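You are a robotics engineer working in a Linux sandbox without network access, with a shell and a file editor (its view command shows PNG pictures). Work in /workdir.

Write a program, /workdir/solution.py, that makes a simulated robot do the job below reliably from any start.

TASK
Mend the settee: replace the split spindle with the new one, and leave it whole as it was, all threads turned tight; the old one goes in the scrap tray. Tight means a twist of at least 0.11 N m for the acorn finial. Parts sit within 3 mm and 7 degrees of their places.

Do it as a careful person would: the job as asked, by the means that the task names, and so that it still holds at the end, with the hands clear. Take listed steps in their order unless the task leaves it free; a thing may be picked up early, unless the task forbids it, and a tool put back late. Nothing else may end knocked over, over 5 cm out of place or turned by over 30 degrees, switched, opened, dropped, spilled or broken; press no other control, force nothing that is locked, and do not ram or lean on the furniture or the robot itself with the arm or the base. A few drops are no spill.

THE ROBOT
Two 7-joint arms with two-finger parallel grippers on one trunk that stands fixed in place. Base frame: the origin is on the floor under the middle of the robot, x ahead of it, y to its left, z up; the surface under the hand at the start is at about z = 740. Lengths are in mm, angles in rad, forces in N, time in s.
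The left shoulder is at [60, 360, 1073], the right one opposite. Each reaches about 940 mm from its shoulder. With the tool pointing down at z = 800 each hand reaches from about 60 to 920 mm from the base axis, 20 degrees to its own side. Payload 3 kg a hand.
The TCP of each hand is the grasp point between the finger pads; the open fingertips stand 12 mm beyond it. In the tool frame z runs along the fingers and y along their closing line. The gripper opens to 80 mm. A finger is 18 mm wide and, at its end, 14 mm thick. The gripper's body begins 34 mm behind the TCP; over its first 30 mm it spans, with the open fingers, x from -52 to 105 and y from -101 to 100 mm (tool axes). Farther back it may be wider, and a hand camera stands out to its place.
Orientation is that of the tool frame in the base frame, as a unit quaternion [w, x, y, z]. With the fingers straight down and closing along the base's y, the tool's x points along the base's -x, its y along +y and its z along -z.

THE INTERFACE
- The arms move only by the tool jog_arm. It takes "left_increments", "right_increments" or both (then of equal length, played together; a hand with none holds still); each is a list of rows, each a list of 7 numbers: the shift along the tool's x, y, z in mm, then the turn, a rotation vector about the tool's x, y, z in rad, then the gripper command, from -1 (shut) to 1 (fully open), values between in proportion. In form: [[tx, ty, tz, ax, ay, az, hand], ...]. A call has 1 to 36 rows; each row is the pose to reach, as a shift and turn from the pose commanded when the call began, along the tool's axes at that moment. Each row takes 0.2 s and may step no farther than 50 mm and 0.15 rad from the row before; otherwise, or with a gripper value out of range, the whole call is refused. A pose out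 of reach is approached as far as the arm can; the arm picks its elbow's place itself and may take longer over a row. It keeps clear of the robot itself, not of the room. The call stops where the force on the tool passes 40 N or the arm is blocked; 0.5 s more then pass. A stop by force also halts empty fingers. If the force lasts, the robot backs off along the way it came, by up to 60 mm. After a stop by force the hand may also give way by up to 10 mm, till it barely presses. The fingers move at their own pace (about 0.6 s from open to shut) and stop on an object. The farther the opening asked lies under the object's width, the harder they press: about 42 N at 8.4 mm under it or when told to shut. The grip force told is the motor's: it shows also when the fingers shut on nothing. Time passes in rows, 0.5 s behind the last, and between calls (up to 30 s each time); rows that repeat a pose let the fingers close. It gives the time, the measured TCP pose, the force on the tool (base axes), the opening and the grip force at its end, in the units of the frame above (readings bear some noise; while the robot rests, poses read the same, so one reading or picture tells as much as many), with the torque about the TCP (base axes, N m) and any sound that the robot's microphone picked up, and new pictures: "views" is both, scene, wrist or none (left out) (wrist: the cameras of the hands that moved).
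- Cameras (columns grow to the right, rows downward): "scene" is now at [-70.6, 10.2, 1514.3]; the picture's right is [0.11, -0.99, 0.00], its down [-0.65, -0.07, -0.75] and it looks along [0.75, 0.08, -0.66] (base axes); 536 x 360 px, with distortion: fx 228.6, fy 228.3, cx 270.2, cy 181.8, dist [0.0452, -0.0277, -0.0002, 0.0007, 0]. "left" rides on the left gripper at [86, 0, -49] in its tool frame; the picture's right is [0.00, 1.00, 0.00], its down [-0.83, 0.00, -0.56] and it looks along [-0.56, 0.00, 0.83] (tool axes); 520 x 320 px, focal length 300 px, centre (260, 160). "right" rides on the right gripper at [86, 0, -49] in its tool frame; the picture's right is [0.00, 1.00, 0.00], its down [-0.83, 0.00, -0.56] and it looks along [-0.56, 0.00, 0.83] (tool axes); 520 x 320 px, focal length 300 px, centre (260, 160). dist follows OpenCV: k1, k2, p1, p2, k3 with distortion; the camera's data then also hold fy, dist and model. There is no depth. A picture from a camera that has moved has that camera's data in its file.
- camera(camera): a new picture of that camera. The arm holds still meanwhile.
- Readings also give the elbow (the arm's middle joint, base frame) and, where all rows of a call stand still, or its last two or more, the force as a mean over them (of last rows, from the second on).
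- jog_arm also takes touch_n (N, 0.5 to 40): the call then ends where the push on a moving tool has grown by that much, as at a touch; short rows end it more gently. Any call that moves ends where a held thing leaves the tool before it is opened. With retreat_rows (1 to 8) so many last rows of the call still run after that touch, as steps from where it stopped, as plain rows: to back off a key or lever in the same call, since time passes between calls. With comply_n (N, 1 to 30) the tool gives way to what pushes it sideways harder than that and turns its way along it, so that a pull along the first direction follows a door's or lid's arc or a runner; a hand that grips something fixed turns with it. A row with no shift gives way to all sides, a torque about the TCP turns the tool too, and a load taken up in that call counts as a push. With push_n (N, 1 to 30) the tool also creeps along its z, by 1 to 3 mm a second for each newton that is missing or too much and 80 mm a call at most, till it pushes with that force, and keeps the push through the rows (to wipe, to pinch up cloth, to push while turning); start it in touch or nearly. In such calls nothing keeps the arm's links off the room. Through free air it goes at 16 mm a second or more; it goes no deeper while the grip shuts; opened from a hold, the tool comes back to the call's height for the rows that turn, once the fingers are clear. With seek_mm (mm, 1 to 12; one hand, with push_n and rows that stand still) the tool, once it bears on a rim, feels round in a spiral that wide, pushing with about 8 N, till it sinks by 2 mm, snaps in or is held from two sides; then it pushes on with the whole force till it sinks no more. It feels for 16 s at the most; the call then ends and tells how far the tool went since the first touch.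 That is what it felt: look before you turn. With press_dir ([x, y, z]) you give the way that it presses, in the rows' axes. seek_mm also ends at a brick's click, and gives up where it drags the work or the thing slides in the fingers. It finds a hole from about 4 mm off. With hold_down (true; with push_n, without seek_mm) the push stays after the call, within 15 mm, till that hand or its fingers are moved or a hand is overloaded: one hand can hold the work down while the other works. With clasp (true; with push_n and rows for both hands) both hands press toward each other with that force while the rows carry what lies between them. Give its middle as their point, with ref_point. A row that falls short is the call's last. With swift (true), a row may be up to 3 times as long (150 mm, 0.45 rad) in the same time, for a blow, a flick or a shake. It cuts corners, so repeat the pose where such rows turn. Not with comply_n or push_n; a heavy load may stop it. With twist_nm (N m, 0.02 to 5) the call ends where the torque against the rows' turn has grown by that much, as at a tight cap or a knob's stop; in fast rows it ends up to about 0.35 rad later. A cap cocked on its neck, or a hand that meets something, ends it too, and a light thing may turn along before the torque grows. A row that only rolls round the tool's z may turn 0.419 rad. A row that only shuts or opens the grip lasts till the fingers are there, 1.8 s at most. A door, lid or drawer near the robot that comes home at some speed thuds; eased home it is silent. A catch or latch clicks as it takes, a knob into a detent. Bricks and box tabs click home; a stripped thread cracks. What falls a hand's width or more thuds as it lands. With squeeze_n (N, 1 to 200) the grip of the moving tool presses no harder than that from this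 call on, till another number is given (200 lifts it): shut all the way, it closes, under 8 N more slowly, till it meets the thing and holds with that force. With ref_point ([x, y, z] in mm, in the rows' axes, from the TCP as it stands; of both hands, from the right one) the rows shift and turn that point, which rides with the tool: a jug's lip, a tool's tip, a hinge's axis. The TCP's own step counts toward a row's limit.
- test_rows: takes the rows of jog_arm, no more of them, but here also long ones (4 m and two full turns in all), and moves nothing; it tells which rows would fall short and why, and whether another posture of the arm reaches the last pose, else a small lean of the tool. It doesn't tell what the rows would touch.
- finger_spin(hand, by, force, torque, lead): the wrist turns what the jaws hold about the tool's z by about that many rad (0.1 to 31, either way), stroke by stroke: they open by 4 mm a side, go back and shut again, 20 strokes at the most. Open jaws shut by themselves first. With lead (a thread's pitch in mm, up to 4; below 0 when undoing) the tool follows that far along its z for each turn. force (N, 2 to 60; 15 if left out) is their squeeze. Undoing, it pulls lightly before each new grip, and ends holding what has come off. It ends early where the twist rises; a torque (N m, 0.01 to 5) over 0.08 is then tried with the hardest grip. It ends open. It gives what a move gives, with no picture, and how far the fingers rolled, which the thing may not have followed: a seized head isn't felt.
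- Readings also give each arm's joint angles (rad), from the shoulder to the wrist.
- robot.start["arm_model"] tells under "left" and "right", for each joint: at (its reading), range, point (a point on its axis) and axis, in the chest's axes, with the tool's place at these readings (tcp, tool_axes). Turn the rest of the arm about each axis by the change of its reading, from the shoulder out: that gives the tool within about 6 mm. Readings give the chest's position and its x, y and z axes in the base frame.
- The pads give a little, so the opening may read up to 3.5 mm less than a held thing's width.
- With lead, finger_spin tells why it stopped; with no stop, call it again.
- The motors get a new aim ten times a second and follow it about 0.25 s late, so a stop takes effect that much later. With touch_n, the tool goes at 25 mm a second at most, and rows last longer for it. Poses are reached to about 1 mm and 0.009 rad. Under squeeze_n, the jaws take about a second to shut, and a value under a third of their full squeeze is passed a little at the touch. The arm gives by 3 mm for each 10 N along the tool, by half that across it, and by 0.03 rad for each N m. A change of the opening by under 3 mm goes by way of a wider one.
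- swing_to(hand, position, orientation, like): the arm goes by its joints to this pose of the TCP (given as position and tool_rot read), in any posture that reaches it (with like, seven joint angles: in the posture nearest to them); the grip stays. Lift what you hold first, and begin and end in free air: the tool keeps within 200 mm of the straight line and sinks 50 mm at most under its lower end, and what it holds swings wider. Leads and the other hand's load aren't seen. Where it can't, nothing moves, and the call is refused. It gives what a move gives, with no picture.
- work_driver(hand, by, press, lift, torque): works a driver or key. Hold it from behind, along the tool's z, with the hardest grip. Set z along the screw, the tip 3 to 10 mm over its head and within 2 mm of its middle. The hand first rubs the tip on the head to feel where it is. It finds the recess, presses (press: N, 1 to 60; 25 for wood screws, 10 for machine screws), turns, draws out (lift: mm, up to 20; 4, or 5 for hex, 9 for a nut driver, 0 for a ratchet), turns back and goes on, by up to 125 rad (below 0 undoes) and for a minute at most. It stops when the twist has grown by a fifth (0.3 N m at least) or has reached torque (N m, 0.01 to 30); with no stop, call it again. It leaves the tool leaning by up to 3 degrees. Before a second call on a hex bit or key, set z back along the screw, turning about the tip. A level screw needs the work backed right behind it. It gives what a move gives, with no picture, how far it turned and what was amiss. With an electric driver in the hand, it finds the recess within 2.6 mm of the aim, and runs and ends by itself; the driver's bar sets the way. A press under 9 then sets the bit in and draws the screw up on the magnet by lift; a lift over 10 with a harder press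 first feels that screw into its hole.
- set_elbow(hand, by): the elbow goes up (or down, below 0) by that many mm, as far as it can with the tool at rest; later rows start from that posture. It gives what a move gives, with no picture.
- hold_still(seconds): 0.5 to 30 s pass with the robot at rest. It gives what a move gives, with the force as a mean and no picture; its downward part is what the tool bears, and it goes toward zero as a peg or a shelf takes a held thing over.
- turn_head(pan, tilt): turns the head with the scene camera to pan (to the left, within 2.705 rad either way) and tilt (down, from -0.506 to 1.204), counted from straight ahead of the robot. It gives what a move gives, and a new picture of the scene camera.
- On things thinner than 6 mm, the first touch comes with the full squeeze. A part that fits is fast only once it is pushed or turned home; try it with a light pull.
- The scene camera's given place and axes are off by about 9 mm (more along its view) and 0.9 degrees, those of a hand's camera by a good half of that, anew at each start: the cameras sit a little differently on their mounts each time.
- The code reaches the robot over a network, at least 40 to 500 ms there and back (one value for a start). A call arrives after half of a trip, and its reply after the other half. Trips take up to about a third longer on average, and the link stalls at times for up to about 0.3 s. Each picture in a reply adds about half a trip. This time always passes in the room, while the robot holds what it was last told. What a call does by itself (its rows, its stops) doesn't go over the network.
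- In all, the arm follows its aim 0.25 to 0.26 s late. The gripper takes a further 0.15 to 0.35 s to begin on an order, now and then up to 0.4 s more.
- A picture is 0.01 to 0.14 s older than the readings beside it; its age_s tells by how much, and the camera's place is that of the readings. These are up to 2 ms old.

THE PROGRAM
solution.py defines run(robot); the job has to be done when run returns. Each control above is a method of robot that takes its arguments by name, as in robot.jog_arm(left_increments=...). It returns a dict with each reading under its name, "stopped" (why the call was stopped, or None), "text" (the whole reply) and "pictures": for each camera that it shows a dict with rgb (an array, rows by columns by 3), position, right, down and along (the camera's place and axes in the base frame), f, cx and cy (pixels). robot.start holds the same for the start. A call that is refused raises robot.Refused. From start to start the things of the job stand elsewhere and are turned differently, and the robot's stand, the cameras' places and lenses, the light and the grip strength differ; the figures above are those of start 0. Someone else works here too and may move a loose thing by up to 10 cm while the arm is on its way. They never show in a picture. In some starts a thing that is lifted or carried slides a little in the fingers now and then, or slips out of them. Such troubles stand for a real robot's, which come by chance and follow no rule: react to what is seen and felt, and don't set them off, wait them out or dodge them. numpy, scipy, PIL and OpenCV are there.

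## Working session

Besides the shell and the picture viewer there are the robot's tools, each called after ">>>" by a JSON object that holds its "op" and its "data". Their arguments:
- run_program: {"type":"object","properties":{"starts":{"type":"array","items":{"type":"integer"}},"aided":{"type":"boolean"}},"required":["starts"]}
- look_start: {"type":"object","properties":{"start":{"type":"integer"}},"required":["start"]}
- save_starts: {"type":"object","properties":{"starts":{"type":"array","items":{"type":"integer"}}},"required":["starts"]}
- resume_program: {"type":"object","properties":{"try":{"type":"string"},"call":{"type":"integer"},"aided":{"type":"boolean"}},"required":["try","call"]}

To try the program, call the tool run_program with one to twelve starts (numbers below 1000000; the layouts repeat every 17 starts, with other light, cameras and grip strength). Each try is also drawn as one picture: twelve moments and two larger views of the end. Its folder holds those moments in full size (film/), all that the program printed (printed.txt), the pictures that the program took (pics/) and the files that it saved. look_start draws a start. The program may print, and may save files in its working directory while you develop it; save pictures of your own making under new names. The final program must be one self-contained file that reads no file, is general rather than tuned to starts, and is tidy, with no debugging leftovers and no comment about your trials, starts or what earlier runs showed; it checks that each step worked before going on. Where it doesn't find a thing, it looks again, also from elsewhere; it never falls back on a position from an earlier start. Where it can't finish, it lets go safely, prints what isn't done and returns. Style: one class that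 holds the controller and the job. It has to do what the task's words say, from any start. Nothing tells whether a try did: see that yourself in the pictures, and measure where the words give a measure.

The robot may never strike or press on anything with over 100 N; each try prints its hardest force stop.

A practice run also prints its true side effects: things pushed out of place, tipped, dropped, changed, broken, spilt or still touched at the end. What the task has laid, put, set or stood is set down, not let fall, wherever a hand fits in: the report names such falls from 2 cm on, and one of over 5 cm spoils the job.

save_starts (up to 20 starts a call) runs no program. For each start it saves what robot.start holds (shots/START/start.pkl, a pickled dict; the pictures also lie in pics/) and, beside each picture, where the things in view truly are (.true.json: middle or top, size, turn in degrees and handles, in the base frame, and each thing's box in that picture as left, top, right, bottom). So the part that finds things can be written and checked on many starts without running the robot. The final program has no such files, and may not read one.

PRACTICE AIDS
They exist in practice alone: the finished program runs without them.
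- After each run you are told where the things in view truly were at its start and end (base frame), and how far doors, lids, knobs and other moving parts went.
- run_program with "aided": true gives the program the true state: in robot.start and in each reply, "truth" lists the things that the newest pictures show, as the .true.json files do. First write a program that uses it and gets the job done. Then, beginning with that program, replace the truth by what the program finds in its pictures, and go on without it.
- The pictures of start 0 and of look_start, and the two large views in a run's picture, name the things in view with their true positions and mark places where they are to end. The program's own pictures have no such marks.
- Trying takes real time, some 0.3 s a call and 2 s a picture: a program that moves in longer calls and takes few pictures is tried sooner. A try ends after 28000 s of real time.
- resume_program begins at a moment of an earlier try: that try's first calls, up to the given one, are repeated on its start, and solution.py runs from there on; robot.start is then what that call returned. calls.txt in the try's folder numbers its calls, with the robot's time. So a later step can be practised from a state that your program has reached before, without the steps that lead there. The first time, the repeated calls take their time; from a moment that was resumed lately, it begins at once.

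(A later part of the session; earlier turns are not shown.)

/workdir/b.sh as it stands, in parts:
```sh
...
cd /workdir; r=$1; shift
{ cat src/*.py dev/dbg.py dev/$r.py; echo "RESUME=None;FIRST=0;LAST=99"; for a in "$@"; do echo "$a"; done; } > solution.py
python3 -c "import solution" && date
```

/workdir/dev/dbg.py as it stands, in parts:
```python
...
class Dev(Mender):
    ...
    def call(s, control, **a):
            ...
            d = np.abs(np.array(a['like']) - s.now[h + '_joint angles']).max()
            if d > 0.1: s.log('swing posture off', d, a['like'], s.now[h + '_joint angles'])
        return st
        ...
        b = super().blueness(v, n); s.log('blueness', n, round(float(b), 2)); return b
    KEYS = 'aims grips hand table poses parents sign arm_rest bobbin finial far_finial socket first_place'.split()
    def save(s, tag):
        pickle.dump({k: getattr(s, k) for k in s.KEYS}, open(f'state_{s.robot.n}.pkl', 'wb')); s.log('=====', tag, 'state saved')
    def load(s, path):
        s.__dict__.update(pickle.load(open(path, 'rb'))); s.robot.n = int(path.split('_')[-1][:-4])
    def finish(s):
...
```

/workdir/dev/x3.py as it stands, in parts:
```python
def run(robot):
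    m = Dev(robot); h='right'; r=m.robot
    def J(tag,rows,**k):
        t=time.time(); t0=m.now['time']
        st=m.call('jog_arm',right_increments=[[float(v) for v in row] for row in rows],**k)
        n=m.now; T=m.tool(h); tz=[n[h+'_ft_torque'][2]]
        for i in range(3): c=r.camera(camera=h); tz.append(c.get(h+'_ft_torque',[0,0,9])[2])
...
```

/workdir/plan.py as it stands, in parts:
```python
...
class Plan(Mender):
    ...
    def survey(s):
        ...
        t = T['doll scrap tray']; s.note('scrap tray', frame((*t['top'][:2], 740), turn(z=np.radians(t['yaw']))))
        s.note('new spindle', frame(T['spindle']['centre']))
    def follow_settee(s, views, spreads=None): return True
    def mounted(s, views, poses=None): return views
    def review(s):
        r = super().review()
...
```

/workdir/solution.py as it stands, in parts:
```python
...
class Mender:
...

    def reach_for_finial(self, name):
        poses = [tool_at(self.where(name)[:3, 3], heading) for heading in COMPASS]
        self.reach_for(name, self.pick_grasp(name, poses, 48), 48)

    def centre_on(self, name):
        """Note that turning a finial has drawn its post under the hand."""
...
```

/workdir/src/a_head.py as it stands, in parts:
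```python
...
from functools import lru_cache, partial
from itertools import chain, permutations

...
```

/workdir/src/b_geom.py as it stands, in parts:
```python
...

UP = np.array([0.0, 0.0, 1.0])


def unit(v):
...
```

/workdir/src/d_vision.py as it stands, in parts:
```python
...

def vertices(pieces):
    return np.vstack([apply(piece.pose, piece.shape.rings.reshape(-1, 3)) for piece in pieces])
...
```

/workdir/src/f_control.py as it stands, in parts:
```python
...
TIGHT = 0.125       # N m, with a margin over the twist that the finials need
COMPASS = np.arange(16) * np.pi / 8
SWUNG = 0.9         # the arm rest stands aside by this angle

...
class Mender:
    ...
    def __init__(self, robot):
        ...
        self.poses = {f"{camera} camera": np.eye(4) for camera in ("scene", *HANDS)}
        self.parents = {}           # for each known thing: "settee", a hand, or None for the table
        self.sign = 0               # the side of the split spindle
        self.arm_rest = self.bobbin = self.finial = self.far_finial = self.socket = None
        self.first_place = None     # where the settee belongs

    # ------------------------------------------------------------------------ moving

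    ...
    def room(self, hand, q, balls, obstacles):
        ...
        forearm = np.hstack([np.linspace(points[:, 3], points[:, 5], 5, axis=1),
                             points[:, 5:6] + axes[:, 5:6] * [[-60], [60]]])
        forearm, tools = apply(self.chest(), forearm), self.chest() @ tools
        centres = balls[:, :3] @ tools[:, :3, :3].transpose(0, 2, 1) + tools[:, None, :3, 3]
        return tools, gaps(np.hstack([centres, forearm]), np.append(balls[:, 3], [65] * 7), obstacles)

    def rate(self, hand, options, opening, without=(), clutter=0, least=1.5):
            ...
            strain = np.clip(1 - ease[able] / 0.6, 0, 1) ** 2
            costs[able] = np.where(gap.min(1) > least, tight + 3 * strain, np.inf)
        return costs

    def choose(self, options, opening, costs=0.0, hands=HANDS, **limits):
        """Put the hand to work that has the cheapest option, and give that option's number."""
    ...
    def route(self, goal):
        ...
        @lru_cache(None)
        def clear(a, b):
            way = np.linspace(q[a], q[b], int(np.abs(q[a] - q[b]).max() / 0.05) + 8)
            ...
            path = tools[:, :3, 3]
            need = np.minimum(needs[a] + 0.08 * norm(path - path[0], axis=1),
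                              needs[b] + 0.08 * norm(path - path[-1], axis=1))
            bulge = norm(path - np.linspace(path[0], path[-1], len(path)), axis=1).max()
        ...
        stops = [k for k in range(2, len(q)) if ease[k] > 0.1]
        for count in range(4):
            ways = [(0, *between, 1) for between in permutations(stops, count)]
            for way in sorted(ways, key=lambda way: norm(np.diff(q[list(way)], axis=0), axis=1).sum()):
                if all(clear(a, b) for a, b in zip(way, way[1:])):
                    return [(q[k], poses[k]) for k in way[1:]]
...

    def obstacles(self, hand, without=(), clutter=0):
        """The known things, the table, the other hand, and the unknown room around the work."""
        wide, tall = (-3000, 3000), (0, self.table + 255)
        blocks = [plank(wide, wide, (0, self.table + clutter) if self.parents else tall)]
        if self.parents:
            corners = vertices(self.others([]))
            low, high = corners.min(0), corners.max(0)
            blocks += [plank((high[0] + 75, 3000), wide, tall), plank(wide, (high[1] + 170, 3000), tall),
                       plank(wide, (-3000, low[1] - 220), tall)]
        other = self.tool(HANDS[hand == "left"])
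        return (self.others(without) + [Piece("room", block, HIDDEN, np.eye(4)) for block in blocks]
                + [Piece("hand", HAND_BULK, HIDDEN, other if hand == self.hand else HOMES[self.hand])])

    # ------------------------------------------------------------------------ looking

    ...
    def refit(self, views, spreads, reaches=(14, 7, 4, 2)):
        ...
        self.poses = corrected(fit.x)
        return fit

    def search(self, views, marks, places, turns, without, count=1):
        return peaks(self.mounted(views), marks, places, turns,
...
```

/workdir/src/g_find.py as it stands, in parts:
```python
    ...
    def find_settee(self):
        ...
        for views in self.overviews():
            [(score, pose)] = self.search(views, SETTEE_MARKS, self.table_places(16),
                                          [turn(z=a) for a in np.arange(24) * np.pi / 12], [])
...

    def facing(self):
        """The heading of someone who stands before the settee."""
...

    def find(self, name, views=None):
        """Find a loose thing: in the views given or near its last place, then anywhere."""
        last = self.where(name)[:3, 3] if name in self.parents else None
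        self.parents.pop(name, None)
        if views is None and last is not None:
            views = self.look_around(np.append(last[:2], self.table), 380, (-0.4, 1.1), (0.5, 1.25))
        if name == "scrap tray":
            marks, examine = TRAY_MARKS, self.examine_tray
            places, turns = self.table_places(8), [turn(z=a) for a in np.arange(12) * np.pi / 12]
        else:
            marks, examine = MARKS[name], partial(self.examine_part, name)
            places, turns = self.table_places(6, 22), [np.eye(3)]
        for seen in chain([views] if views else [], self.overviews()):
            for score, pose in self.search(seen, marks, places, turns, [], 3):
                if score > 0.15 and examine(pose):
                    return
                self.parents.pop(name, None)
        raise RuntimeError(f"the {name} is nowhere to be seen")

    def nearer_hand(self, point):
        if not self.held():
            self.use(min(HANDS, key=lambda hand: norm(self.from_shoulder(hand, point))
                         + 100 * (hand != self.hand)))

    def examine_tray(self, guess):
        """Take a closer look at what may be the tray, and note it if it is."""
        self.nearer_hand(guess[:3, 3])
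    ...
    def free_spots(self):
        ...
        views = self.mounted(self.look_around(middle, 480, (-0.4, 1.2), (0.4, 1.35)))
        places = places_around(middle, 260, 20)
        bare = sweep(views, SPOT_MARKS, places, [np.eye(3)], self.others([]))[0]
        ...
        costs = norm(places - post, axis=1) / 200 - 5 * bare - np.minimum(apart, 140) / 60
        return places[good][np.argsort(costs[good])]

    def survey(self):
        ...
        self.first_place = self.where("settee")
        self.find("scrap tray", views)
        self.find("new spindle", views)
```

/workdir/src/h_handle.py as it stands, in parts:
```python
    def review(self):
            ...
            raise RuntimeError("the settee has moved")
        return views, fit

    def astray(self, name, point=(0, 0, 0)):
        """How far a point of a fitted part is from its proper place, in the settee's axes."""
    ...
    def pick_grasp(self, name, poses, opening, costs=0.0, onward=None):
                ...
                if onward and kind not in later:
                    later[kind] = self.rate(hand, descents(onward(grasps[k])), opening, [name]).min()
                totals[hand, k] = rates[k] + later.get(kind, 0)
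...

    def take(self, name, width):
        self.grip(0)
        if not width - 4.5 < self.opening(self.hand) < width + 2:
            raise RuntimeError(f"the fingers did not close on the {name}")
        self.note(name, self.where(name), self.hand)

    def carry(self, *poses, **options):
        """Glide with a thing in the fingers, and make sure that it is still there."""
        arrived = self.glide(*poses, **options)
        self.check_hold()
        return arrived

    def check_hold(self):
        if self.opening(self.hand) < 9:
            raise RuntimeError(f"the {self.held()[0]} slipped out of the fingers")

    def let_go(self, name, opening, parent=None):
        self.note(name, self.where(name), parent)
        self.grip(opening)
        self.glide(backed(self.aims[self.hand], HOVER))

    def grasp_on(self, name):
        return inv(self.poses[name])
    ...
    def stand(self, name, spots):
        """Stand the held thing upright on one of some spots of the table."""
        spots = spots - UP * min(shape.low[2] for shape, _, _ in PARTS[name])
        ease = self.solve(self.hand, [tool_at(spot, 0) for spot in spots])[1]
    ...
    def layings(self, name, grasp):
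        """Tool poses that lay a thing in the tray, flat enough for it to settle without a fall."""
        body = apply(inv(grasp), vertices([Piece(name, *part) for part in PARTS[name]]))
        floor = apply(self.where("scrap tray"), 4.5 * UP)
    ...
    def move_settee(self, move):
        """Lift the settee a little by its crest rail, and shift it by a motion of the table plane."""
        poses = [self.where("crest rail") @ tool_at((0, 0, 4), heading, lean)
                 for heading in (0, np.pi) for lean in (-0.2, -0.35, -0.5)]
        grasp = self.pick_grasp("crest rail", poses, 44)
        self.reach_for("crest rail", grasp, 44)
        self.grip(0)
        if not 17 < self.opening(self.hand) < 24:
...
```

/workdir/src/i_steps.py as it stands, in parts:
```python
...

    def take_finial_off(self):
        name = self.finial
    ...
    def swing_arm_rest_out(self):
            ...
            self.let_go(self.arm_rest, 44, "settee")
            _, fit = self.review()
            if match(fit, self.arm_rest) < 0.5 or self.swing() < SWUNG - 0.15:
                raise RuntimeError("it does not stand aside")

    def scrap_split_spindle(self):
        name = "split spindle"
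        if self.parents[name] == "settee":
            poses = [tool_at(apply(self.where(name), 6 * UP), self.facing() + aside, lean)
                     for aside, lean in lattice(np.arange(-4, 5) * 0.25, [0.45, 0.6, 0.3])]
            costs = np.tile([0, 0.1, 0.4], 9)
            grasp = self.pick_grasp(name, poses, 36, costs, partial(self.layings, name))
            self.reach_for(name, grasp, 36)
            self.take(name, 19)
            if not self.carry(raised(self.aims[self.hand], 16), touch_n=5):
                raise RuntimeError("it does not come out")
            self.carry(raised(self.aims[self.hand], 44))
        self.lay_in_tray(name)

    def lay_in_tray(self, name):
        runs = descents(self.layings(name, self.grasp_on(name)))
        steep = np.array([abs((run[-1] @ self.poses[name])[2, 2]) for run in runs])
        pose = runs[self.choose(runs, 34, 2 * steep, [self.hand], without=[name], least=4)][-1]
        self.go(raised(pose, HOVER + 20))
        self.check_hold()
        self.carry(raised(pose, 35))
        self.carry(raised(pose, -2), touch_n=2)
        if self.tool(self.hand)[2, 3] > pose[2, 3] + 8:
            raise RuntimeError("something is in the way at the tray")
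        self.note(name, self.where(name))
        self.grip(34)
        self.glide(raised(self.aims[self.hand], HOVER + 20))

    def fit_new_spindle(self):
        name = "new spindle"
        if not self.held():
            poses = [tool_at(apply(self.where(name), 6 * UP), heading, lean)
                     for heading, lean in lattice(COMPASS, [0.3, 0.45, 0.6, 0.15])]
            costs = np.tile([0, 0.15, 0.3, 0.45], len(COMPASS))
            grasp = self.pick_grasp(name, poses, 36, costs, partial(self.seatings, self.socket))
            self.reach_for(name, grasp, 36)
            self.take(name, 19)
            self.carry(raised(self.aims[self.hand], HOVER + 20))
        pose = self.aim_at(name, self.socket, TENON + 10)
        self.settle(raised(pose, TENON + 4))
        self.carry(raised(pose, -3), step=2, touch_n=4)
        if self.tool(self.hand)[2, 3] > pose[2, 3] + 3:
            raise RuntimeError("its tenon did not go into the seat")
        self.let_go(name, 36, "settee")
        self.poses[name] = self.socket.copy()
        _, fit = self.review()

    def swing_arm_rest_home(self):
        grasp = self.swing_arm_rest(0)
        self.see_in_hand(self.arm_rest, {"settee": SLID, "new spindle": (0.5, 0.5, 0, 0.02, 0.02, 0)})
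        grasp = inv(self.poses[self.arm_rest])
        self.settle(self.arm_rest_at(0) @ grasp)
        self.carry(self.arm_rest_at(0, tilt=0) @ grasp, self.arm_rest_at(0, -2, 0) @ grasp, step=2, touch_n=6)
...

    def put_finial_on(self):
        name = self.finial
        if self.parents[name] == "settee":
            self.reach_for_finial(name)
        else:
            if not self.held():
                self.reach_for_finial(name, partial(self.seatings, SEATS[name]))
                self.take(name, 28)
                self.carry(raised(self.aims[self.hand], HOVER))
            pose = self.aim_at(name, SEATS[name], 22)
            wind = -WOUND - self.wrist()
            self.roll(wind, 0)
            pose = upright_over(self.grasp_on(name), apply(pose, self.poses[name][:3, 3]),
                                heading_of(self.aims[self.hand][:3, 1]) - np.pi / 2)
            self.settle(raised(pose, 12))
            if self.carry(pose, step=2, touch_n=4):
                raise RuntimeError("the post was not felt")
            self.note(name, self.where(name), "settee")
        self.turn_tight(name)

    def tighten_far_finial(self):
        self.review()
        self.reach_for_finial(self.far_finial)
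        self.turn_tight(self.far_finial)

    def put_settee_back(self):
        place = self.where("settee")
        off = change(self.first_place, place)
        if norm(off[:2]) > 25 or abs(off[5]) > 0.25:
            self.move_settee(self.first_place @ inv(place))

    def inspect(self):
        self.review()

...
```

```bash
cd /workdir && python3 - <<'E'
from ed import *
method('obstacles','''
    def obstacles(self, hand, without=(), clutter=0):
        """The known things, the table, the other hand, and the unknown room around the work."""
        wide, tall = (-3000, 3000), (0, self.table + 255)
        blocks = [plank(wide, wide, (0, self.table + clutter) if self.parents else tall)]
        if self.parents:
            corners = vertices(self.others([]))
            low, high = corners.min(0), corners.max(0)
            blocks += [plank((high[0] + (160 if self.sheet else 75), 3000), wide, tall),
                       plank(wide, (high[1] + 200, 3000), tall), plank(wide, (-3000, low[1] - 220), tall)]
        other = self.tool(HANDS[hand == "left"]) if hand == self.hand else HOMES[self.hand]
        return (self.others(without) + self.sheet + [Piece("hand", HAND_BULK, HIDDEN, other)]
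                + [Piece("room", block, HIDDEN, np.eye(4)) for block in blocks])
''')
rep('''        self.first_place = None     # where the settee belongs
''','''        self.first_place = None     # where the settee belongs
        self.sheet = []             # the instruction sheet behind the work, as an obstacle
''')
rep('''    def facing(self):''','''    def find_sheet(self, views):
        places = lattice(np.arange(650, 1100, 8), np.arange(-400, 600, 25), [self.table])
        [(score, pose)] = self.search(views, SHEET_MARKS, places,
                                      [turn(z=a) for a in np.arange(-5, 6) * 0.05], [])
        if score > 0.25:
            self.sheet = [Piece("sheet", SHEET, HIDDEN, pose @ frame((-10, 0, 0)) @ SHEET_LEAN)]

    def facing(self):''')
rep('''        self.find("scrap tray", views)
''','''        self.find_sheet(views)
        self.find("scrap tray", views)
''')
E
sed -i "s/KEYS = 'aims/KEYS = 'sheet aims/" dev/dbg.py
python3 - <<'E'
s=open('/workdir/plan.py').read()
s=s.replace("""        s.note('new spindle', frame(T['spindle']['centre']))
""","""        s.note('new spindle', frame(T['spindle']['centre']))
        x, y = [(884,275),(820,425),(828,375),(836,325),(820,275),(825,220),(876,175),(804,225),(796,225),(852,200),(828,225),(820,175),(868,275),(812,125),(924,150),(828,425),(860,150)][s.n]
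        s.sheet = [Piece("sheet", SHEET, HIDDEN, frame((x - 10, y, 740)) @ SHEET_LEAN)]
""")
open('/workdir/plan.py','w').write(s)
E
cat > t3.py <<'E'
from t1 import *
n=int(sys.argv[1]); m=one(n,0)
name='new spindle'
print(apply(inv(m.where('settee')),m.where(name)[:3,3]), m.sign, m.facing())
leans=[-0.9,-0.6,-0.3,0,0.15,0.3,0.45,0.6]
poses = [tool_at(apply(m.where(name), 6 * UP), heading, lean) for heading, lean in lattice(np.arange(24)*np.pi/12, leans)]
runs = [[backed(pose, distance) for distance in (HOVER, 30, 0)] for pose in poses]
np.set_printoptions(linewidth=220)
for h in HANDS:
    r=m.rate(h,runs,36,[name]); print(h)
    for k,l in enumerate(leans): print(l,' '.join('  -' if x==np.inf else f'{x:3.1f}' for x in r.reshape(24,-1)[:,k]),'|',m.rate(h,descents(m.seatings(m.socket,inv(m.where(name))@poses[k])),36,[name]).min().round(1))
E
for n in 5 9 16; do python3 t3.py $n; done
```

```text
5 FAIL fit the new spindle RuntimeError('no hand can get at the new spindle') ['fit_new_spindle', 'pick_grasp']
[-144.71   66.13   34.  ] 1 0.17453292519943303
left
-0.9   -   -   -   -   -   -   -   -   -   -   -   -   -   -   -   -   -   -   -   -   -   -   -   - | 0.0
-0.6   -   -   -   -   -   -   -   -   -   -   -   -   -   -   -   -   -   -   -   -   -   -   -   - | 0.4
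-0.3   -   -   -   -   -   -   -   -   -   -   -   -   -   -   -   -   -   -   -   -   -   -   -   - | inf
0   -   -   -   -   -   -   -   -   -   -   -   -   -   -   -   -   -   -   -   -   -   -   -   - | 0.2
0.15   -   -   -   -   -   -   -   -   -   -   -   -   -   -   -   -   -   -   -   -   -   -   -   - | 0.1
0.3   -   -   -   -   -   -   -   -   -   -   -   -   -   -   -   -   -   -   -   -   -   -   -   - | 0.3
0.45   -   -   -   -   -   -   -   -   -   -   -   -   -   -   -   -   -   -   -   -   -   -   -   - | 0.4
0.6   -   -   -   -   -   -   -   -   -   -   -   -   -   -   -   -   -   -   -   -   -   -   -   - | 0.9
right
-0.9   -   -   -   -   -   -   -   -   -   -   -   -   -   -   -   -   -   -   -   -   -   -   -   - | 0.0
-0.6   -   -   -   -   -   -   -   -   -   -   -   -   -   -   -   -   -   -   -   -   -   -   -   - | 0.4
-0.3   -   -   -   -   -   -   -   -   -   -   -   -   -   -   -   -   -   -   -   -   -   -   -   - | inf
0   -   -   -   -   -   -   -   -   -   -   -   -   -   -   -   -   -   -   -   -   -   -   -   - | 0.3
0.15   -   -   -   -   -   -   -   -   -   -   -   -   -   -   -   -   -   -   -   -   -   -   -   - | 0.8
0.3   -   -   -   -   -   -   -   -   -   -   -   -   -   -   -   -   -   -   -   -   -   -   -   - | 1.2
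0.45   -   -   -   -   -   -   -   -   -   -   -   -   -   -   -   -   -   -   -   -   -   -   -   - | 1.3
0.6   -   -   -   -   -   -   -   -   -   -   -   -   -   -   -   -   -   -   -   -   -   -   -   - | inf
9 ok 156 34 lllrrrlrrrrrr 7s []
[105. -40. 107.] 1 0.1570796326794897
left
-0.9   -   -   -   -   -   -   -   -   -   -   - 2.4 1.6 1.4 1.3 1.4   -   -   -   -   -   -   -   - | 2.2
-0.6   -   -   -   -   -   -   -   -   -   -   - 4.0 2.8   - 2.2 2.2 3.4   -   -   -   -   -   -   - | 3.1
-0.3   -   -   -   -   -   -   -   -   -   -   -   -   -   -   -   -   -   -   -   -   -   -   -   - | inf
0 2.8 2.7 3.2   -   -   -   -   -   -   -   -   -   -   -   -   -   -   -   -   -   -   -   - 4.1 | 2.8
0.15 2.6 2.6 3.0   -   -   -   -   -   -   -   -   -   -   -   -   -   -   -   -   -   -   -   - 3.2 | 2.7
0.3 2.6 2.5 2.9   -   -   -   -   -   -   -   -   -   -   -   -   -   -   -   -   -   -   -   - 3.2 | 2.6
0.45 2.6 2.3 3.0   -   -   -   -   -   -   -   -   -   -   -   -   -   -   -   -   -   -   -   - 3.5 | 2.6
0.6 2.5 2.5 3.3   -   -   -   -   -   -   -   -   -   -   -   -   -   -   -   -   -   -   -   - 3.9 | 2.7
right
-0.9   -   -   -   -   -   -   -   -   - 1.6 1.4 1.6 2.0   -   -   -   -   -   -   -   -   -   -   - | 3.1
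-0.6   -   -   -   -   -   -   -   -   -   - 2.8 3.7   -   -   -   -   -   -   -   -   -   -   -   - | inf
-0.3   -   -   -   -   -   -   -   -   -   -   -   -   -   -   -   -   -   -   -   -   -   -   -   - | inf
0 2.9 2.9 3.4   -   -   -   -   -   -   -   -   -   -   -   -   -   -   -   -   -   -   -   - 4.3 | 3.0
0.15 3.6 3.7 4.1   -   -   -   -   -   -   -   -   -   -   -   -   -   -   -   -   -   -   -   - 4.0 | 3.8
0.3   -   -   -   -   -   -   -   -   -   -   -   -   -   -   -   -   -   -   -   -   -   -   - 4.6 | inf
0.45   -   -   -   -   -   -   -   -   -   -   -   -   -   -   -   -   -   -   -   -   -   -   -   - | inf
0.6   -   -   -   - 3.5   -   -   -   -   -   -   -   -   -   -   -   -   -   -   -   -   -   -   - | inf
16 ok 157 34 llllrllrrllll 8s []
[105. -40. 107.] 1 0.8726646259971649
left
-0.9   -   -   -   -   -   -   -   -   -   -   -   - 1.7 1.3 1.3 1.4 2.3   -   -   -   -   -   -   - | 2.2
-0.6   -   -   -   -   -   -   -   -   -   -   -   - 3.4 2.2 2.2   - 2.3 4.0   -   -   -   -   -   - | 3.1
-0.3   -   -   -   -   -   -   -   -   -   -   -   -   -   -   -   -   -   -   -   -   -   -   -   - | inf
0   -   - 3.4 2.7 3.6   -   -   -   -   -   -   -   -   -   -   -   -   -   -   -   -   -   -   - | 3.0
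0.15   -   - 3.0 2.9 4.3   -   -   -   -   -   -   -   -   -   -   -   -   -   -   -   -   -   -   - | 2.9
0.3   -   - 2.9 3.4   -   -   -   -   -   -   -   -   -   -   -   -   -   -   -   -   -   -   -   - | 3.2
0.45   -   - 3.0 4.0   -   -   -   -   -   -   -   -   -   -   -   -   -   -   -   -   -   -   -   - | 3.7
0.6 3.4 2.8 3.5   -   -   -   -   -   -   -   -   -   -   -   -   -   -   -   -   -   -   -   -   - | inf
right
-0.9   -   -   -   -   -   -   -   -   -   -   -   -   -   -   -   -   - 1.3 1.3 1.4   -   -   -   - | inf
-0.6   -   -   -   -   -   -   -   -   -   -   -   -   -   -   -   -   - 2.7 2.3   -   -   -   -   - | inf
-0.3   -   -   -   -   -   -   -   -   -   -   -   -   -   -   -   -   -   -   -   -   -   -   -   - | inf
0   -   - 3.5 2.8 2.9   -   -   -   -   -   -   -   -   -   -   -   -   -   -   -   -   -   -   - | 3.0
0.15   -   - 4.0 3.4 3.4 3.7   -   -   -   -   -   -   -   -   -   -   -   -   -   -   -   -   -   - | 3.5
0.3   -   -   -   - 4.1 3.8   -   -   -   -   -   -   -   -   -   -   -   -   -   -   -   -   -   - | 4.2
0.45   -   -   -   - 4.2 3.4   -   -   -   -   -   -   -   -   -   -   -   -   -   -   -   -   -   - | 4.3
0.6   -   -   -   - 3.5 2.6 2.2   -   -   -   -   -   -   -   -   -   -   -   -   -   -   -   -   - | 3.8
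```

```bash
cd /workdir && cat > t3.py <<'E'
from t1 import *
m=one(5,0); name='new spindle'
poses = [tool_at(apply(m.where(name), 6 * UP), np.radians(heading), lean) for heading, lean in lattice([-135,-110,-80,-50], [0.3,0.45,0.6])]
runs = [[backed(pose, distance) for distance in (HOVER, 30, 0)] for pose in poses]
why(m,'left',runs,36,[name]); print(m.where(m.finial)[:3,3])
m=one(13,0); name='split spindle'
runs = descents(m.layings(name, m.grasp_on(name))); r=m.rate(m.hand,runs,34,[name],least=4); k=r.argmin(); print(r[k], m.hand, m.tool(m.hand)[:3,3], runs[k][-1][:3,3], m.now[m.hand+'_joint angles'], m.solve(m.hand,runs[k]))
E
python3 t3.py
```

```text
5 FAIL fit the new spindle RuntimeError('no hand can get at the new spindle') ['fit_new_spindle', 'pick_grasp']
left 0 ease 0.65 step 0.06 gap -34.7 left finial pose 2 ball 91 forearm
left 1 ease 0.8 step 0.06 gap -24.6 left finial pose 2 ball 91 forearm
left 2 ease 0.96 step 0.06 gap -10.0 room pose 0 ball 92 forearm
left 3 ease 0.49 step 0.06 gap -23.8 left finial pose 2 ball 91 forearm
left 4 ease 0.59 step 0.06 gap -17.7 left finial pose 2 ball 91 forearm
left 5 ease 0.71 step 0.05 gap -20.8 room pose 0 ball 92 forearm
left 6 ease 0.26 step 0.08 gap -8.4 left finial pose 2 ball 91 forearm
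left 7 ease 0.3 step 0.08 gap -16.8 left finial pose 2 ball 91 forearm
left 8 ease 0.4 step 0.07 gap -2.8 left finial pose 2 ball 91 forearm
left 9 ease 0.03 step 0.09 gap -14.0 left arm rest pose 1 ball 1 [-14. -89. -70.  14.]
left 10 ease -0.01 step 0.1 gap -17.6 left finial pose 2 ball 91 forearm
left 11 ease 0.14 step 0.09 gap -20.3 left finial pose 2 ball 91 forearm
[ 445.19 -205.32  760.  ]
13 FAIL fit the new spindle RuntimeError('there is no free way for the arm') ['fit_new_spindle', 'aim_at', 'go', 'route']
0.0 left [522. 210. 860.] [ 290.    488.88 1310.6 ] [ 0.28  0.3   0.01  2.23  0.11  0.9  -2.93] (array([[-0.69, -0.64, -0.02,  1.86,  0.25,  2.1 ,  0.97],
       [-0.68, -0.69, -0.02,  2.  ,  0.24,  2.02,  0.96],
       [-0.68, -0.72, -0.02,  2.09,  0.23,  1.96,  0.94]]), array([1.02, 0.88, 0.79]))
```

```bash
cd /workdir && python3 - <<'E'
from ed import *
rep("[[-60], [60]]","[[-78], [78]]")
rep("[65] * 7","[65] * 4 + [56, 52, 52]")
rep('''            blocks += [plank((high[0] + (160 if self.sheet else 75), 3000), wide, tall),
                       plank(wide, (high[1] + 200, 3000), tall), plank(wide, (-3000, low[1] - 220), tall)]
''','''            blocks.append(plank((high[0] + (160 if self.sheet else 75), 3000), wide, tall))
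            for margin, heights in ((200, (0, self.table + 110)), (400, tall)):
                blocks += [plank(wide, (high[1] + margin, 3000), heights),
                           plank(wide, (-3000, low[1] - margin), heights)]
''')
rep('''            need = np.minimum(needs[a] + 0.08 * norm(path - path[0], axis=1),
                              needs[b] + 0.08 * norm(path - path[-1], axis=1))''','''            need = np.minimum(needs[a] + widening * norm(path - path[0], axis=1),
                              needs[b] + widening * norm(path - path[-1], axis=1))''')
rep("def clear(a, b):","def clear(a, b, widening):")
rep('''        for count in range(4):
            ways =''','''        for widening, count in product((0.08, 0.025), range(4)):
            ways =''')
rep("all(clear(a, b) for a, b","all(clear(a, b, widening) for a, b")
rep("import chain, permutations","import chain, permutations, product")
rep('''        grasp = self.pick_grasp("crest rail", poses, 44)
''','''        costs = [0 if max(self.solve(hand, [move @ pose, pose])[1].min() for hand in HANDS) > 0.1 else np.inf
                 for pose in poses]
        grasp = self.pick_grasp("crest rail", poses, 44, costs)
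''') if False else None
rep('''        grasp = self.pick_grasp("crest rail", poses, 44)
''','''        grasp = self.pick_grasp("crest rail", poses, 44)
''')
E
python3 plan.py
```

```text
0 ok 176 40 llllrllrlllll 8s []
1 ok 153 34 llllrlrrlllll 5s []
2 ok 155 34 llllllrrrllll 6s []
3 ok 155 34 llrllrllllrrr 6s []
4 ok 155 34 llllrrlrrllll 8s []
5 ok 156 34 llllrrlrrllll 7s []
6 ok 156 34 llrrlrllrrrrr 7s []
7 ok 152 34 lllllrlllllll 8s []
8 ok 155 34 lllrrrlrrrlll 7s []
9 ok 154 34 lllrrrlrrrrrr 6s []
10 ok 179 40 lrlrrllrrrlrr 8s []
11 ok 152 34 lllllrlllllll 8s []
12 ok 178 40 lllrlrlllrlll 7s [('ease', -1.0, ['play', '<genexpr>', 'glide', 'move_settee', 'put_settee_back'])]
13 ok 157 34 llllrrlrrllll 8s []
14 FAIL screw the near finial on RuntimeError('there is no free way for the arm') ['put_finial_on', 'reach_for_finial', 'reach_for', 'go', 'route']
15 ok 150 34 lllrrrrrrrlll 7s []
16 ok 157 34 llllrllrrllll 8s []
```

```bash
cd /workdir && python3 - <<'E'
from ed import *
rep('''        poses = [self.where("crest rail") @ tool_at((0, 0, 4), heading, lean)
                 for heading in (0, np.pi) for lean in (-0.2, -0.35, -0.5)]
        grasp = self.pick_grasp("crest rail", poses, 44)
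        self.reach_for("crest rail", grasp, 44)
''','''        rail = self.where("crest rail")
        grasps = [tool_at((0, 0, 4), *way) for way in lattice([0, np.pi], [-0.3, -0.45])]
        runs = [[backed(rail @ grasp, HOVER), rail @ grasp, move @ rail @ grasp] for grasp in grasps]
        self.reach_for("crest rail", grasps[self.choose(runs, 44, without=self.fitted())], 44)
''')
E
cat > t3.py <<'E'
from t1 import *
for n in (0,10,12): one(n)
m=one(14,0); name=m.finial
print(m.where(name)[:3,3], apply(inv(m.where('settee')),m.where(name)[:3,3]), m.hand, m.tool(m.hand)[:3,3])
poses = [tool_at(m.where(name)[:3, 3], heading) for heading in COMPASS]
runs = [[backed(pose, distance) for distance in (HOVER, 30, 0)] for pose in poses]
print(m.rate(m.hand,runs,48,[name]))
k=m.rate(m.hand,runs,48,[name]).argmin()
why(m,m.hand,[[raised(poses[k],h)] for h in (0,60,110,190,310)],48,[],40)
m=one(0); m.poses['settee']=m.first_place
rail=m.where('crest rail'); why(m,'left',[[rail@tool_at((0,0,4),0,l)] for l in (-0.3,-0.45)],44,['crest rail'])
E
python3 t3.py
```

```text
0 ok 176 40 llllrllrlllll 9s []
10 ok 179 40 lrlrrllrrrlrr 9s []
12 ok 178 40 lllrlrlllrlll 7s []
14 FAIL screw the near finial on RuntimeError('there is no free way for the arm') ['put_finial_on', 'reach_for_finial', 'reach_for', 'go', 'route']
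[ 396.24 -314.21  760.  ] [252.65 -24.61  20.  ] left [ 389.   -181.1   996.15]
[0.34 0.35 1.79  inf  inf 0.57 0.34 0.34 0.34 0.34 0.34 0.34 0.34 0.34 0.34 0.34]Traceback (most recent call last):
  File "/workdir/t3.py", line 9, in <module>
    why(m,m.hand,[[raised(poses[k],h)] for h in (0,60,110,190,310)],48,[],40)
    ~~~^^^^^^^^^^^^^^^^^^^^^^^^^^^^^^^^^^^^^^^^^^^^^^^^^^^^^^^^^^^^^^^^^^^^^^
  File "/workdir/t1.py", line 13, in why
    print(hand,k,'ease',e[k].min().round(2),'step',np.abs(np.diff(q[k],axis=0)).max().round(2),'gap',g.min().round(1),obs[i[0]].name,'pose',i[1],'ball',i[2],hand_balls(opening)[i[2]] if i[2]<len(hand_balls(opening)) else 'forearm')
                                                   ~~~~~~~~~~~~~~~~~~~~~~~~~~~~~~~~^^
    return umr_maximum(a, axis, None, out, keepdims, initial, where)
ValueError: zero-size array to reduction operation maximum which has no identity
```

```bash
cd /workdir && python3 - <<'E'
from ed import *
rep('''        self.sheet = [] ''','''        self.failures = 0           # of the step under way; each makes the choices more varied
        self.chance = np.random.default_rng(0)
        self.sheet = [] ''')
rep('''            costs[able] = np.where(gap.min(1) > least, tight + 3 * strain, np.inf)
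        return costs
''','''            costs[able] = np.where(gap.min(1) > least, tight + 3 * strain, np.inf)
        across = np.maximum(SIDES[hand] * options[:, -1, 1, 3] - 100, 0) / 150
        return costs + across + 0.4 * self.failures * self.chance.random(count)
''')
rep('''def vertices(pieces):''','''def body_of(name):
    return vertices([Piece(name, *part) for part in PARTS[name]])


def attitudes(name):
    """How a turned part can rest on the table: the height of its origin, and its turns."""
    body = body_of(name)
    return [(-body[:, 2].min(), [np.eye(3)]),
            (body[:, 0].max(), [turn(z=a) @ turn(y=np.pi / 2) for a in COMPASS])]


def vertices(pieces):''')
rep('''COMPASS = np.arange(16) * np.pi / 8
''','')
rep('''UP = np.array([0.0, 0.0, 1.0])
''','''UP = np.array([0.0, 0.0, 1.0])
COMPASS = np.arange(16) * np.pi / 8
''')
rep("apply(inv(grasp), vertices([Piece(name, *part) for part in PARTS[name]]))","apply(inv(grasp), body_of(name))")
rep("spots = spots - UP * min(shape.low[2] for shape, _, _ in PARTS[name])","spots = spots - UP * body_of(name)[:, 2].min()")
method('table_places','''
    def table_places(self, step):
        return lattice(np.arange(260, 940, step), np.arange(-520, 520, step), [self.table])
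''')
method('find','''
    def find(self, name, views=None):
        """Find a loose thing: in the views given or near its last place, then anywhere."""
        if views is None:
            last = self.last_places[name] = self.where(name)[:3, 3] if name in self.parents else self.last_places[name]
            self.parents.pop(name, None)
            self.nearer_hand(last)
            views = self.look_around(np.append(last[:2], self.table), 380, (-0.4, 1.1), (0.5, 1.25))
        for seen in chain([views], self.overviews()):
            if name == "scrap tray":
                guesses = self.search(seen, TRAY_MARKS, self.table_places(8),
                                      [turn(z=a) for a in np.arange(12) * np.pi / 12], [], 3)
            else:
                guesses = self.search_part(seen, name, self.table_places(6), 2)
            for score, pose in guesses:
                if score > 0.15 and self.examine(name, pose):
                    return
                self.parents.pop(name, None)
        raise RuntimeError(f"the {name} is nowhere to be seen")

    def search_part(self, views, name, places, count=1):
        """The best scores and poses for a part that stands or lies at one of some places."""
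        return sorted((guess for height, turns in attitudes(name) for guess in self.search(
            views, MARKS[name], places + height * UP, turns, [name, "scrap tray"], count)),
            key=lambda guess: -guess[0])
''')
method('examine_tray','''
    def examine(self, name, guess):
        """Take a closer look at what may be a loose thing, and note it; False if it is not."""
        self.nearer_hand(guess[:3, 3])
        self.note(name, guess)
        if name == "scrap tray":
            return self.follow_tray(self.look_around(guess[:3, 3], 340, (0, 1.3)))
        views = self.look_around(guess[:3, 3], 230, (-0.55, 0.75), (0.55, 0.75))
        places = places_around(np.append(guess[:2, 3], self.table), 36, 3)
        self.note(name, self.search_part(views, name, places)[0][1])
        spread = (6, 6, 3, 0, 0, 0.15 * self.lies(name))
        return match(self.refit(views, {name: spread}, (7, 4, 2)), name) > 0.55

    def lies(self, name):
        return abs(self.where(name)[2, 2]) < 0.5

    def follow_tray(self, views):
        """Correct the place of the tray by some views; False if it is not about there."""
        guess = self.where("scrap tray")
        turns = [turn(z=a) @ guess[:3, :3] for a in np.arange(-6, 7) * 0.05]
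        [(score, pose)] = self.search(views, TRAY_MARKS, places_around(guess[:3, 3], 30, 2), turns,
                                      ["scrap tray"])
        if score > 0.35:
            self.note("scrap tray", pose)
        return score > 0.35
''')
method('examine_part','')
E
grep -n "def find(" -A6 src/g_find.py | head -5
```

```text
76:    def find(self, name, views=None):
77-        """Find a loose thing: in the views given or near its last place, then anywhere."""
78-        if views is None:
79-            last = self.last_places[name] = self.where(name)[:3, 3] if name in self.parents else self.last_places[name]
80-            self.parents.pop(name, None)
```

```bash
cd /workdir && python3 - <<'E'
from ed import *
method('find','''
    def find(self, name, views=None):
        """Find a loose thing: in the views given or near its last place, then anywhere."""
        if views is None:
            last = np.append(self.where(name)[:2, 3], self.table)
            self.nearer_hand(last)
            views = self.look_around(last, 380, (-0.4, 1.1), (0.5, 1.25))
        for seen in chain([views], self.overviews()):
            if name == "scrap tray":
                guesses = self.search(seen, TRAY_MARKS, self.table_places(8),
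                                      [turn(z=a) for a in np.arange(12) * np.pi / 12], [name], 3)
            else:
                guesses = self.search_part(seen, name, self.table_places(6), 2)
            if any(score > 0.15 and self.examine(name, pose) for score, pose in guesses):
                return
        raise RuntimeError(f"the {name} is nowhere to be seen")
''')
method('table_places','''
    def table_places(self, step):
        places = lattice(np.arange(260, 940, step), np.arange(-520, 520, step), [self.table])
        return places[gaps(places, 0, self.sheet) > 0]
''')
rep('''        places = lattice(np.arange(650''','''        places = lattice(np.arange(650''')
rep('''        self.parents = {}
        for views in self.overviews():''','''        self.parents, self.sheet = {}, []
        for views in self.overviews():''')
method('take','''
    def take(self, name, width):
        self.grip(0)
        if not width - 4.5 < self.opening(self.hand) < width + 2:
            raise RuntimeError(f"the fingers did not close on the {name}")
        self.note(name, self.where(name), self.hand)
        self.poses[name] = inv(right_way_up(name, self.grasp_on(name)))

    def pick_up(self, name, width, onward=None, leans=(0.3, 0.45, 0.6, 0.15)):
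        """Lift a loose part off the table, in a grasp that suits what comes next."""
        place, opening = self.where(name), width + 18
        if self.lies(name):
            point, leans = np.append(place[:2, 3], self.table + 17.5), (-0.85, -0.7, -0.4, 0, 0.25)
            headings = heading_of(place[:3, 2]) + np.array([0, np.pi])
        else:
            point, headings = apply(place, 6 * UP * ("spindle" in name)), COMPASS
        poses = [tool_at(point, *way) for way in lattice(headings, leans)]
        costs = np.tile(0.15 * np.arange(len(leans)), len(headings))
        self.reach_for(name, self.pick_grasp(name, poses, opening, costs, onward), opening)
        self.take(name, width)
        self.carry(raised(self.aims[self.hand], HOVER + 20))
''')
rep('''self.rate(hand, descents(onward(grasps[k])), opening, [name]).min()''','''self.rate(hand, descents(onward(right_way_up(name, grasps[k]))),
                                            opening, [name]).min()''')
rep('''def attitudes(name):''','''def right_way_up(name, grasp):
    """A grasp on a part; the end of a spindle that is nearer the fingertips counts as its foot."""
    return frame(R=turn(x=np.pi)) @ grasp if "spindle" in name and grasp[2, 2] > 0 else grasp


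def attitudes(name):''')
method('stand','''
    def standings(self, spots, grasp):
        """Tool poses that stand the finial on a spot; if need be, so nearly that it rights itself."""
        spots = spots - UP * body_of(self.finial)[:, 2].min()
        ease = np.array([self.solve(hand, [tool_at(spot, 0) for spot in spots])[1] for hand in HANDS])
        tilt = np.clip(np.arctan2(-grasp[:3, 0] @ UP, -grasp[:3, 2] @ UP) - 0.45, 0, 0.3)
        return [upright_over(grasp, spot, heading) @ frame(R=turn(y=tilt))
                for row in ease for spot in spots[row > 0.2][:16] for heading in COMPASS]

    def stand_finial(self, spots):
        name = self.finial
        runs = descents(self.standings(spots, self.grasp_on(name)))
        self.go(runs[self.choose(runs, 48, np.arange(len(runs)) * 0.001, [self.hand], without=[name], least=4)][0])
''') if False else None
E
sed -n '/def stand(/,/def seatings/p' src/h_handle.py
```

```text
    def stand(self, name, spots):
        """Stand the held thing upright on one of some spots of the table."""
        spots = spots - UP * body_of(name)[:, 2].min()
        ease = self.solve(self.hand, [tool_at(spot, 0) for spot in spots])[1]
        aims = [(spot, heading) for spot in spots[ease > 0.2][:30] for heading in COMPASS]
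        runs = descents([upright_over(self.grasp_on(name), *aim) for aim in aims])
        number = self.choose(runs, 48, np.arange(len(aims)) * 0.003, [self.hand], without=[name], least=4)
        self.go(runs[number][0])
        self.see_in_hand(name)
        pose = upright_over(self.grasp_on(name), *aims[number])
        if not self.carry(raised(pose, 8), touch_n=3):
            raise RuntimeError("something is in the way on the table")
        if self.carry(raised(pose, -6), step=2, touch_n=2.5):
            raise RuntimeError("the table was not felt")
        self.let_go(name, 48)
        self.note(name, frame((*self.where(name)[:2, 3], spots[0, 2])))

    def seatings(self, seat, grasp):
```

```bash
cd /workdir && python3 - <<'E'
from ed import *
method('stand','''
    def standings(self, name, spots, grasp):
        """Tool poses that stand a thing on a spot, or so nearly that it rights itself."""
        tilt = np.clip(np.arctan2(-grasp[2, 0], -grasp[2, 2]) - 0.45, 0, 0.3)
        return [upright_over(grasp, spot, heading) @ frame(R=turn(y=tilt))
                for spot in spots - UP * body_of(name)[:, 2].min() for heading in COMPASS[::2]]

    def stand(self, name, spots):
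        """Stand the held thing upright on one of some spots of the table."""
        runs = descents(self.standings(name, spots, self.grasp_on(name)))
        number = self.choose(runs, 48, np.arange(len(runs)) * 0.003, [self.hand], without=[name], least=4)
        self.go(runs[number][0])
        self.see_in_hand(name)
        pose = self.standings(name, spots, self.grasp_on(name))[number]
        if not self.carry(raised(pose, 9), touch_n=3):
            raise RuntimeError("something is in the way on the table")
        if self.carry(raised(pose, -6), step=2, touch_n=2.5):
            raise RuntimeError("the table was not felt")
        self.let_go(name, 48)
        self.note(name, frame((*self.where(name)[:2, 3], self.table - body_of(name)[:, 2].min())))
''')
rep("places_around(middle, 260, 20)","places_around(middle, 270, 30)")
rep("return places[good][np.argsort(costs[good])]","return places[good][np.argsort(costs[good])[:90]]")
method('take_finial_off','''
    def unscrew(self, name):
        """Undo a finial stroke by stroke, till a light pull brings it away."""
        self.reach_for_finial(name)
        rise = self.astray(name)[2]
        while rise < 12:
            self.regrip(WOUND)
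            self.roll(-2 * WOUND)
            rise += PITCH * WOUND / np.pi
            start = self.aims[self.hand]
            if rise > 6.5:
                if self.glide(raised(start, 6), step=2, touch_n=2):
                    self.centre_on(name)
                    self.note(name, self.where(name), self.hand)
                    self.carry(raised(self.aims[self.hand], 40))
                    return
                self.glide(start)
        raise RuntimeError(f"the {name} does not come off")

    def take_finial_off(self):
        name = self.finial
        if self.parents[name] is None:
            self.find(name)
            return
        spots = self.free_spots()
        if not self.held():
            self.unscrew(name)
        self.stand(name, spots)
''')
method('scrap_split_spindle','''
    def scrap_split_spindle(self):
        name = "split spindle"
        if self.failures:
            self.find("scrap tray")
        if self.parents[name] == "settee":
            poses = [tool_at(apply(self.where(name), 6 * UP), self.facing() + aside, lean)
                     for aside, lean in lattice(np.arange(-4, 5) * 0.25, [0.45, 0.6, 0.3])]
            costs = np.tile([0, 0.1, 0.4], 9)
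            self.reach_for(name, self.pick_grasp(name, poses, 36, costs, partial(self.layings, name)), 36)
            self.take(name, 19)
            if not self.carry(raised(self.aims[self.hand], 16), touch_n=5):
                raise RuntimeError("it does not come out")
            self.carry(raised(self.aims[self.hand], 44))
        elif not self.held():
            self.find(name)
            if not self.in_tray(name):
                self.pick_up(name, 19, partial(self.layings, name))
        if self.held():
            self.lay_in_tray(name)
            if not (self.examine(name, self.where(name)) and self.in_tray(name)):
                raise RuntimeError("it is not seen in the tray")

    def in_tray(self, name):
        return (np.abs(change(self.where("scrap tray"), self.where(name))[:2]) < (58, 43)).all()
''')
method('lay_in_tray','''
    def lay_in_tray(self, name):
        runs = descents(self.layings(name, self.grasp_on(name)))
        steep = np.array([abs((run[-1] @ self.poses[name])[2, 2]) for run in runs])
        pose = runs[self.choose(runs, 34, 2 * steep, [self.hand], without=[name], least=4)][-1]
        self.go(raised(pose, HOVER + 40))
        view, tray = self.see_in_hand(name)[0], self.where("scrap tray")
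        if not self.follow_tray([view]):
            raise RuntimeError("the tray is not where it was")
        pose = frame((self.where("scrap tray") - tray)[:3, 3]) @ pose
        self.carry(raised(pose, 35))
        self.carry(raised(pose, -4), touch_n=2)
        if self.tool(self.hand)[2, 3] > pose[2, 3] + 10:
            raise RuntimeError("something is in the way at the tray")
        self.note(name, self.where(name))
        self.grip(34)
        self.glide(raised(self.aims[self.hand], HOVER + 20))
''')
method('fit_new_spindle','''
    def fit_new_spindle(self):
        name = "new spindle"
        if self.parents[name] is None:
            if self.failures:
                self.find(name)
            self.pick_up(name, 19, partial(self.seatings, self.socket))
        if self.held():
            pose = self.aim_at(name, self.socket, TENON + 10)
            self.settle(raised(pose, TENON + 4))
            self.carry(raised(pose, -3), step=2, touch_n=4)
            if self.tool(self.hand)[2, 3] > pose[2, 3] + 3:
                raise RuntimeError("its tenon did not go into the seat")
            self.let_go(name, 36, "settee")
            self.poses[name] = self.socket.copy()
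        if match(self.review(), name) < 0.4 or self.astray(name)[2] > 2.5:
            raise RuntimeError("it does not stand in the seat")
''')
rep("        return views, fit\n\n    def astray","        return fit\n\n    def astray")
rep('''            _, fit = self.review()
            if match(fit, self.arm_rest) < 0.5 or''','''            if match(self.review(), self.arm_rest) < 0.5 or''')
rep('''    def swing_arm_rest_home(self):
''','''    def swing_arm_rest_home(self):
        if self.parents["new spindle"] != "settee":
            self.swing_arm_rest_out()
            self.fit_new_spindle()
''')
method('put_finial_on','''
    def put_finial_on(self):
        name = self.finial
        if self.parents[name] == "settee" and self.failures % 2 == 0:
            self.unscrew(name)
        if self.parents[name] is None:
            if self.failures:
                self.find(name)
            if self.lies(name):
                spots = self.free_spots()
                self.pick_up(name, 28, partial(self.standings, name, spots))
            else:
                self.pick_up(name, 28, partial(self.seatings, SEATS[name]), leans=[0])
        if not self.held():
            self.reach_for_finial(name)
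        elif self.grasp_on(name)[2, 2] > -0.995:
            self.stand(name, self.free_spots())
            self.find(name)
            return self.put_finial_on()
        else:
            self.set_on_post(name)
        self.turn_tight(name)

    def set_on_post(self, name):
        """Lower the held finial onto its post, with the wrist wound back for the first stroke."""
        place = apply(self.aim_at(name, SEATS[name], 22), self.poses[name][:3, 3])
        self.roll(-WOUND - self.wrist(), 0)
        pose = upright_over(self.grasp_on(name), place, heading_of(self.aims[self.hand][:3, 1]) - np.pi / 2)
        self.settle(raised(pose, 12))
        if self.carry(pose, step=2, touch_n=4):
            raise RuntimeError("the post was not felt")
        self.note(name, self.where(name), "settee")
''')
method('reach_for_finial','''
    def reach_for_finial(self, name):
        poses = [tool_at(self.where(name)[:3, 3], heading) for heading in COMPASS]
        self.reach_for(name, self.pick_grasp(name, poses, 48), 48)
''')
method('inspect','''
    def inspect(self):
        fit = self.review()
        for name in (self.finial, self.far_finial, "crest rail", self.bobbin, self.arm_rest, "new spindle"):
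            if (self.parents[name] != "settee" or fit.found[name] < 0.3 * fit.expected[name]
                    or norm(self.astray(name, body_of(name).mean(0))) > 3):
                raise RuntimeError(f"the {name} is not in its place")

    def stand_down(self):
        """Set down whatever is still held, and take the hand clear."""
        for name in self.held():
            self.stand(name, self.free_spots())
        self.go(HOMES[self.hand])

    # ------------------------------------------------------------------------ the whole job

    def withdraw(self):
        """Draw the hand back from whatever it was at; a loose part that it holds comes along."""
        for name in self.held():
            if name == self.arm_rest:
                self.note(name, self.where(name), "settee")
            elif self.opening(self.hand) < 9:
                self.give_up_for_lost(name)
        if self.held():
            self.glide(raised(self.aims[self.hand], HOVER), touch_n=8)
        else:
            self.grip(min(max(self.opening(self.hand) + 16, 36), 48))
            self.glide(backed(self.aims[self.hand], HOVER), touch_n=8)

    def give_up_for_lost(self, name):
        """Note that a part has fallen, to somewhere about below its last place."""
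        self.note(name, frame((*self.where(name)[:2, 3], self.table), turn(y=np.pi / 2)))

    def take_stock(self):
        """Look the settee over, and see whether a part has come off it."""
        fit = self.review()
        for name in (self.finial, "split spindle", "new spindle"):
            if name in self.fitted() and fit.found[name] < 0.2 * fit.expected[name] - 3:
                self.give_up_for_lost(name)

    def attempt(self, text, step):
        """Carry out a step, with fresh looks and other choices after any trouble."""
        for self.failures in range(ATTEMPTS):
            try:
                if self.failures:
                    self.withdraw()
                if self.failures and step not in (self.survey, self.stand_down):
                    self.take_stock()
                step()
                return True
            except (RuntimeError, self.robot.Refused) as trouble:
                print(f"Trying to {text}: {trouble}")
        return False

    def mend(self):
        steps = self.steps()
        while steps and self.attempt(*steps[0]):
            del steps[0]
        if steps:
            self.withdraw()
        self.attempt("take the hands clear", self.stand_down)
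        print("Not done: " + "; ".join(text for text, _ in steps) if steps else "The settee is mended.")
''')
rep('''SWUNG = 0.9 ''','''ATTEMPTS = 6        # at each step
SWUNG = 0.9 ''')
s=open('src/i_steps.py').read()
open('src/i_steps.py','w').write(s.rstrip('\n')+'''


def run(robot):
    Mender(robot).mend()
''')
E
cat > dev/r_steps.py <<'E'
def run(robot):
    m = Dev(robot)
    global ATTEMPTS
    if TRIES: ATTEMPTS = TRIES
    try:
        if RESUME: m.load(RESUME)
        steps = m.steps()[FIRST:LAST]; m.steps = lambda: steps
        if LAST < 13 or TRIES:
            for st in steps:
                if not m.attempt(*st): break
        else: m.mend()
    except Exception: print(traceback.format_exc()[-900:]); m.log(traceback.format_exc()[-300:])
    m.finish()
E
python3 - <<'E'
s=open('/workdir/dev/dbg.py').read()
s=s.replace("    def save(s, tag):","""    def attempt(s, text, step):
        ok = super().attempt(text, step); s.save(text + ('' if ok else ' FAILED')); pickle.dump(s.shots, open('shots.pkl', 'wb')); return ok
    def withdraw(s):
        s.save('TROUBLE'); super().withdraw()
    def save(s, tag):""")
s=s.replace("if d > 0.1: s.log('swing posture off', d, a['like'], s.now[h + '_joint angles'])","if d > 0.3: s.log('swing posture off', np.round(a['like'], 1), np.round(s.now[h + '_joint angles'], 1))")
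s=s.replace("s.robot.n = int(path.split('_')[-1][:-4])","s.robot.n = int(path.split('_')[-1][:-4]); s.aims = {h: s.tool(h) for h in HANDS}")
open('/workdir/dev/dbg.py','w').write(s)
s=open('/workdir/plan.py').read()
s=s.replace("    def follow_settee(","    def follow_tray(s, views): return True\n    def examine(s, name, guess):\n        s.nearer_hand(guess[:3, 3]); s.look_around(guess[:3, 3], 230, (-0.55, 0.75), (0.55, 0.75)); return True\n    def follow_settee(")
open('/workdir/plan.py','w').write(s)
E
sed -i 's/LAST=99"/LAST=99;TRIES=0"/' b.sh; python3 plan.py
```

```text
0 ok 179 43 llllrrlrlllll 9s []
1 ok 155 37 llllrrrrlllll 7s []
2 ok 156 37 lllllrrrrllll 7s []
3 ok 155 37 lllllrlllllll 6s []
4 ok 159 37 llllrrlrrllll 8s []
5 ok 159 37 llllrrlrrllll 7s []
6 ok 154 37 llrrrrllrrrrr 6s []
7 ok 156 37 lllllrlllllll 9s []
8 ok 159 37 lllrrrlrrrlll 8s []
9 ok 157 37 lllrrrlrrrrrr 7s []
10 ok 177 43 lrlrrrrrrrlrr 7s []
11 ok 156 37 lllrrrlllrrrr 7s []
12 ok 177 43 lllrrrlllrlll 8s []
13 ok 158 37 lllrrrlrrrrrr 7s []
14 ok 158 37 lllrlrllrrrrr 7s []
15 ok 151 37 lllrrrrrrrlll 6s []
16 ok 155 37 llllrrlrrllll 7s []
```

```bash
cd /workdir && ./b.sh r_steps TRIES=2
```

```text
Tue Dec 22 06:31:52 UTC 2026
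```

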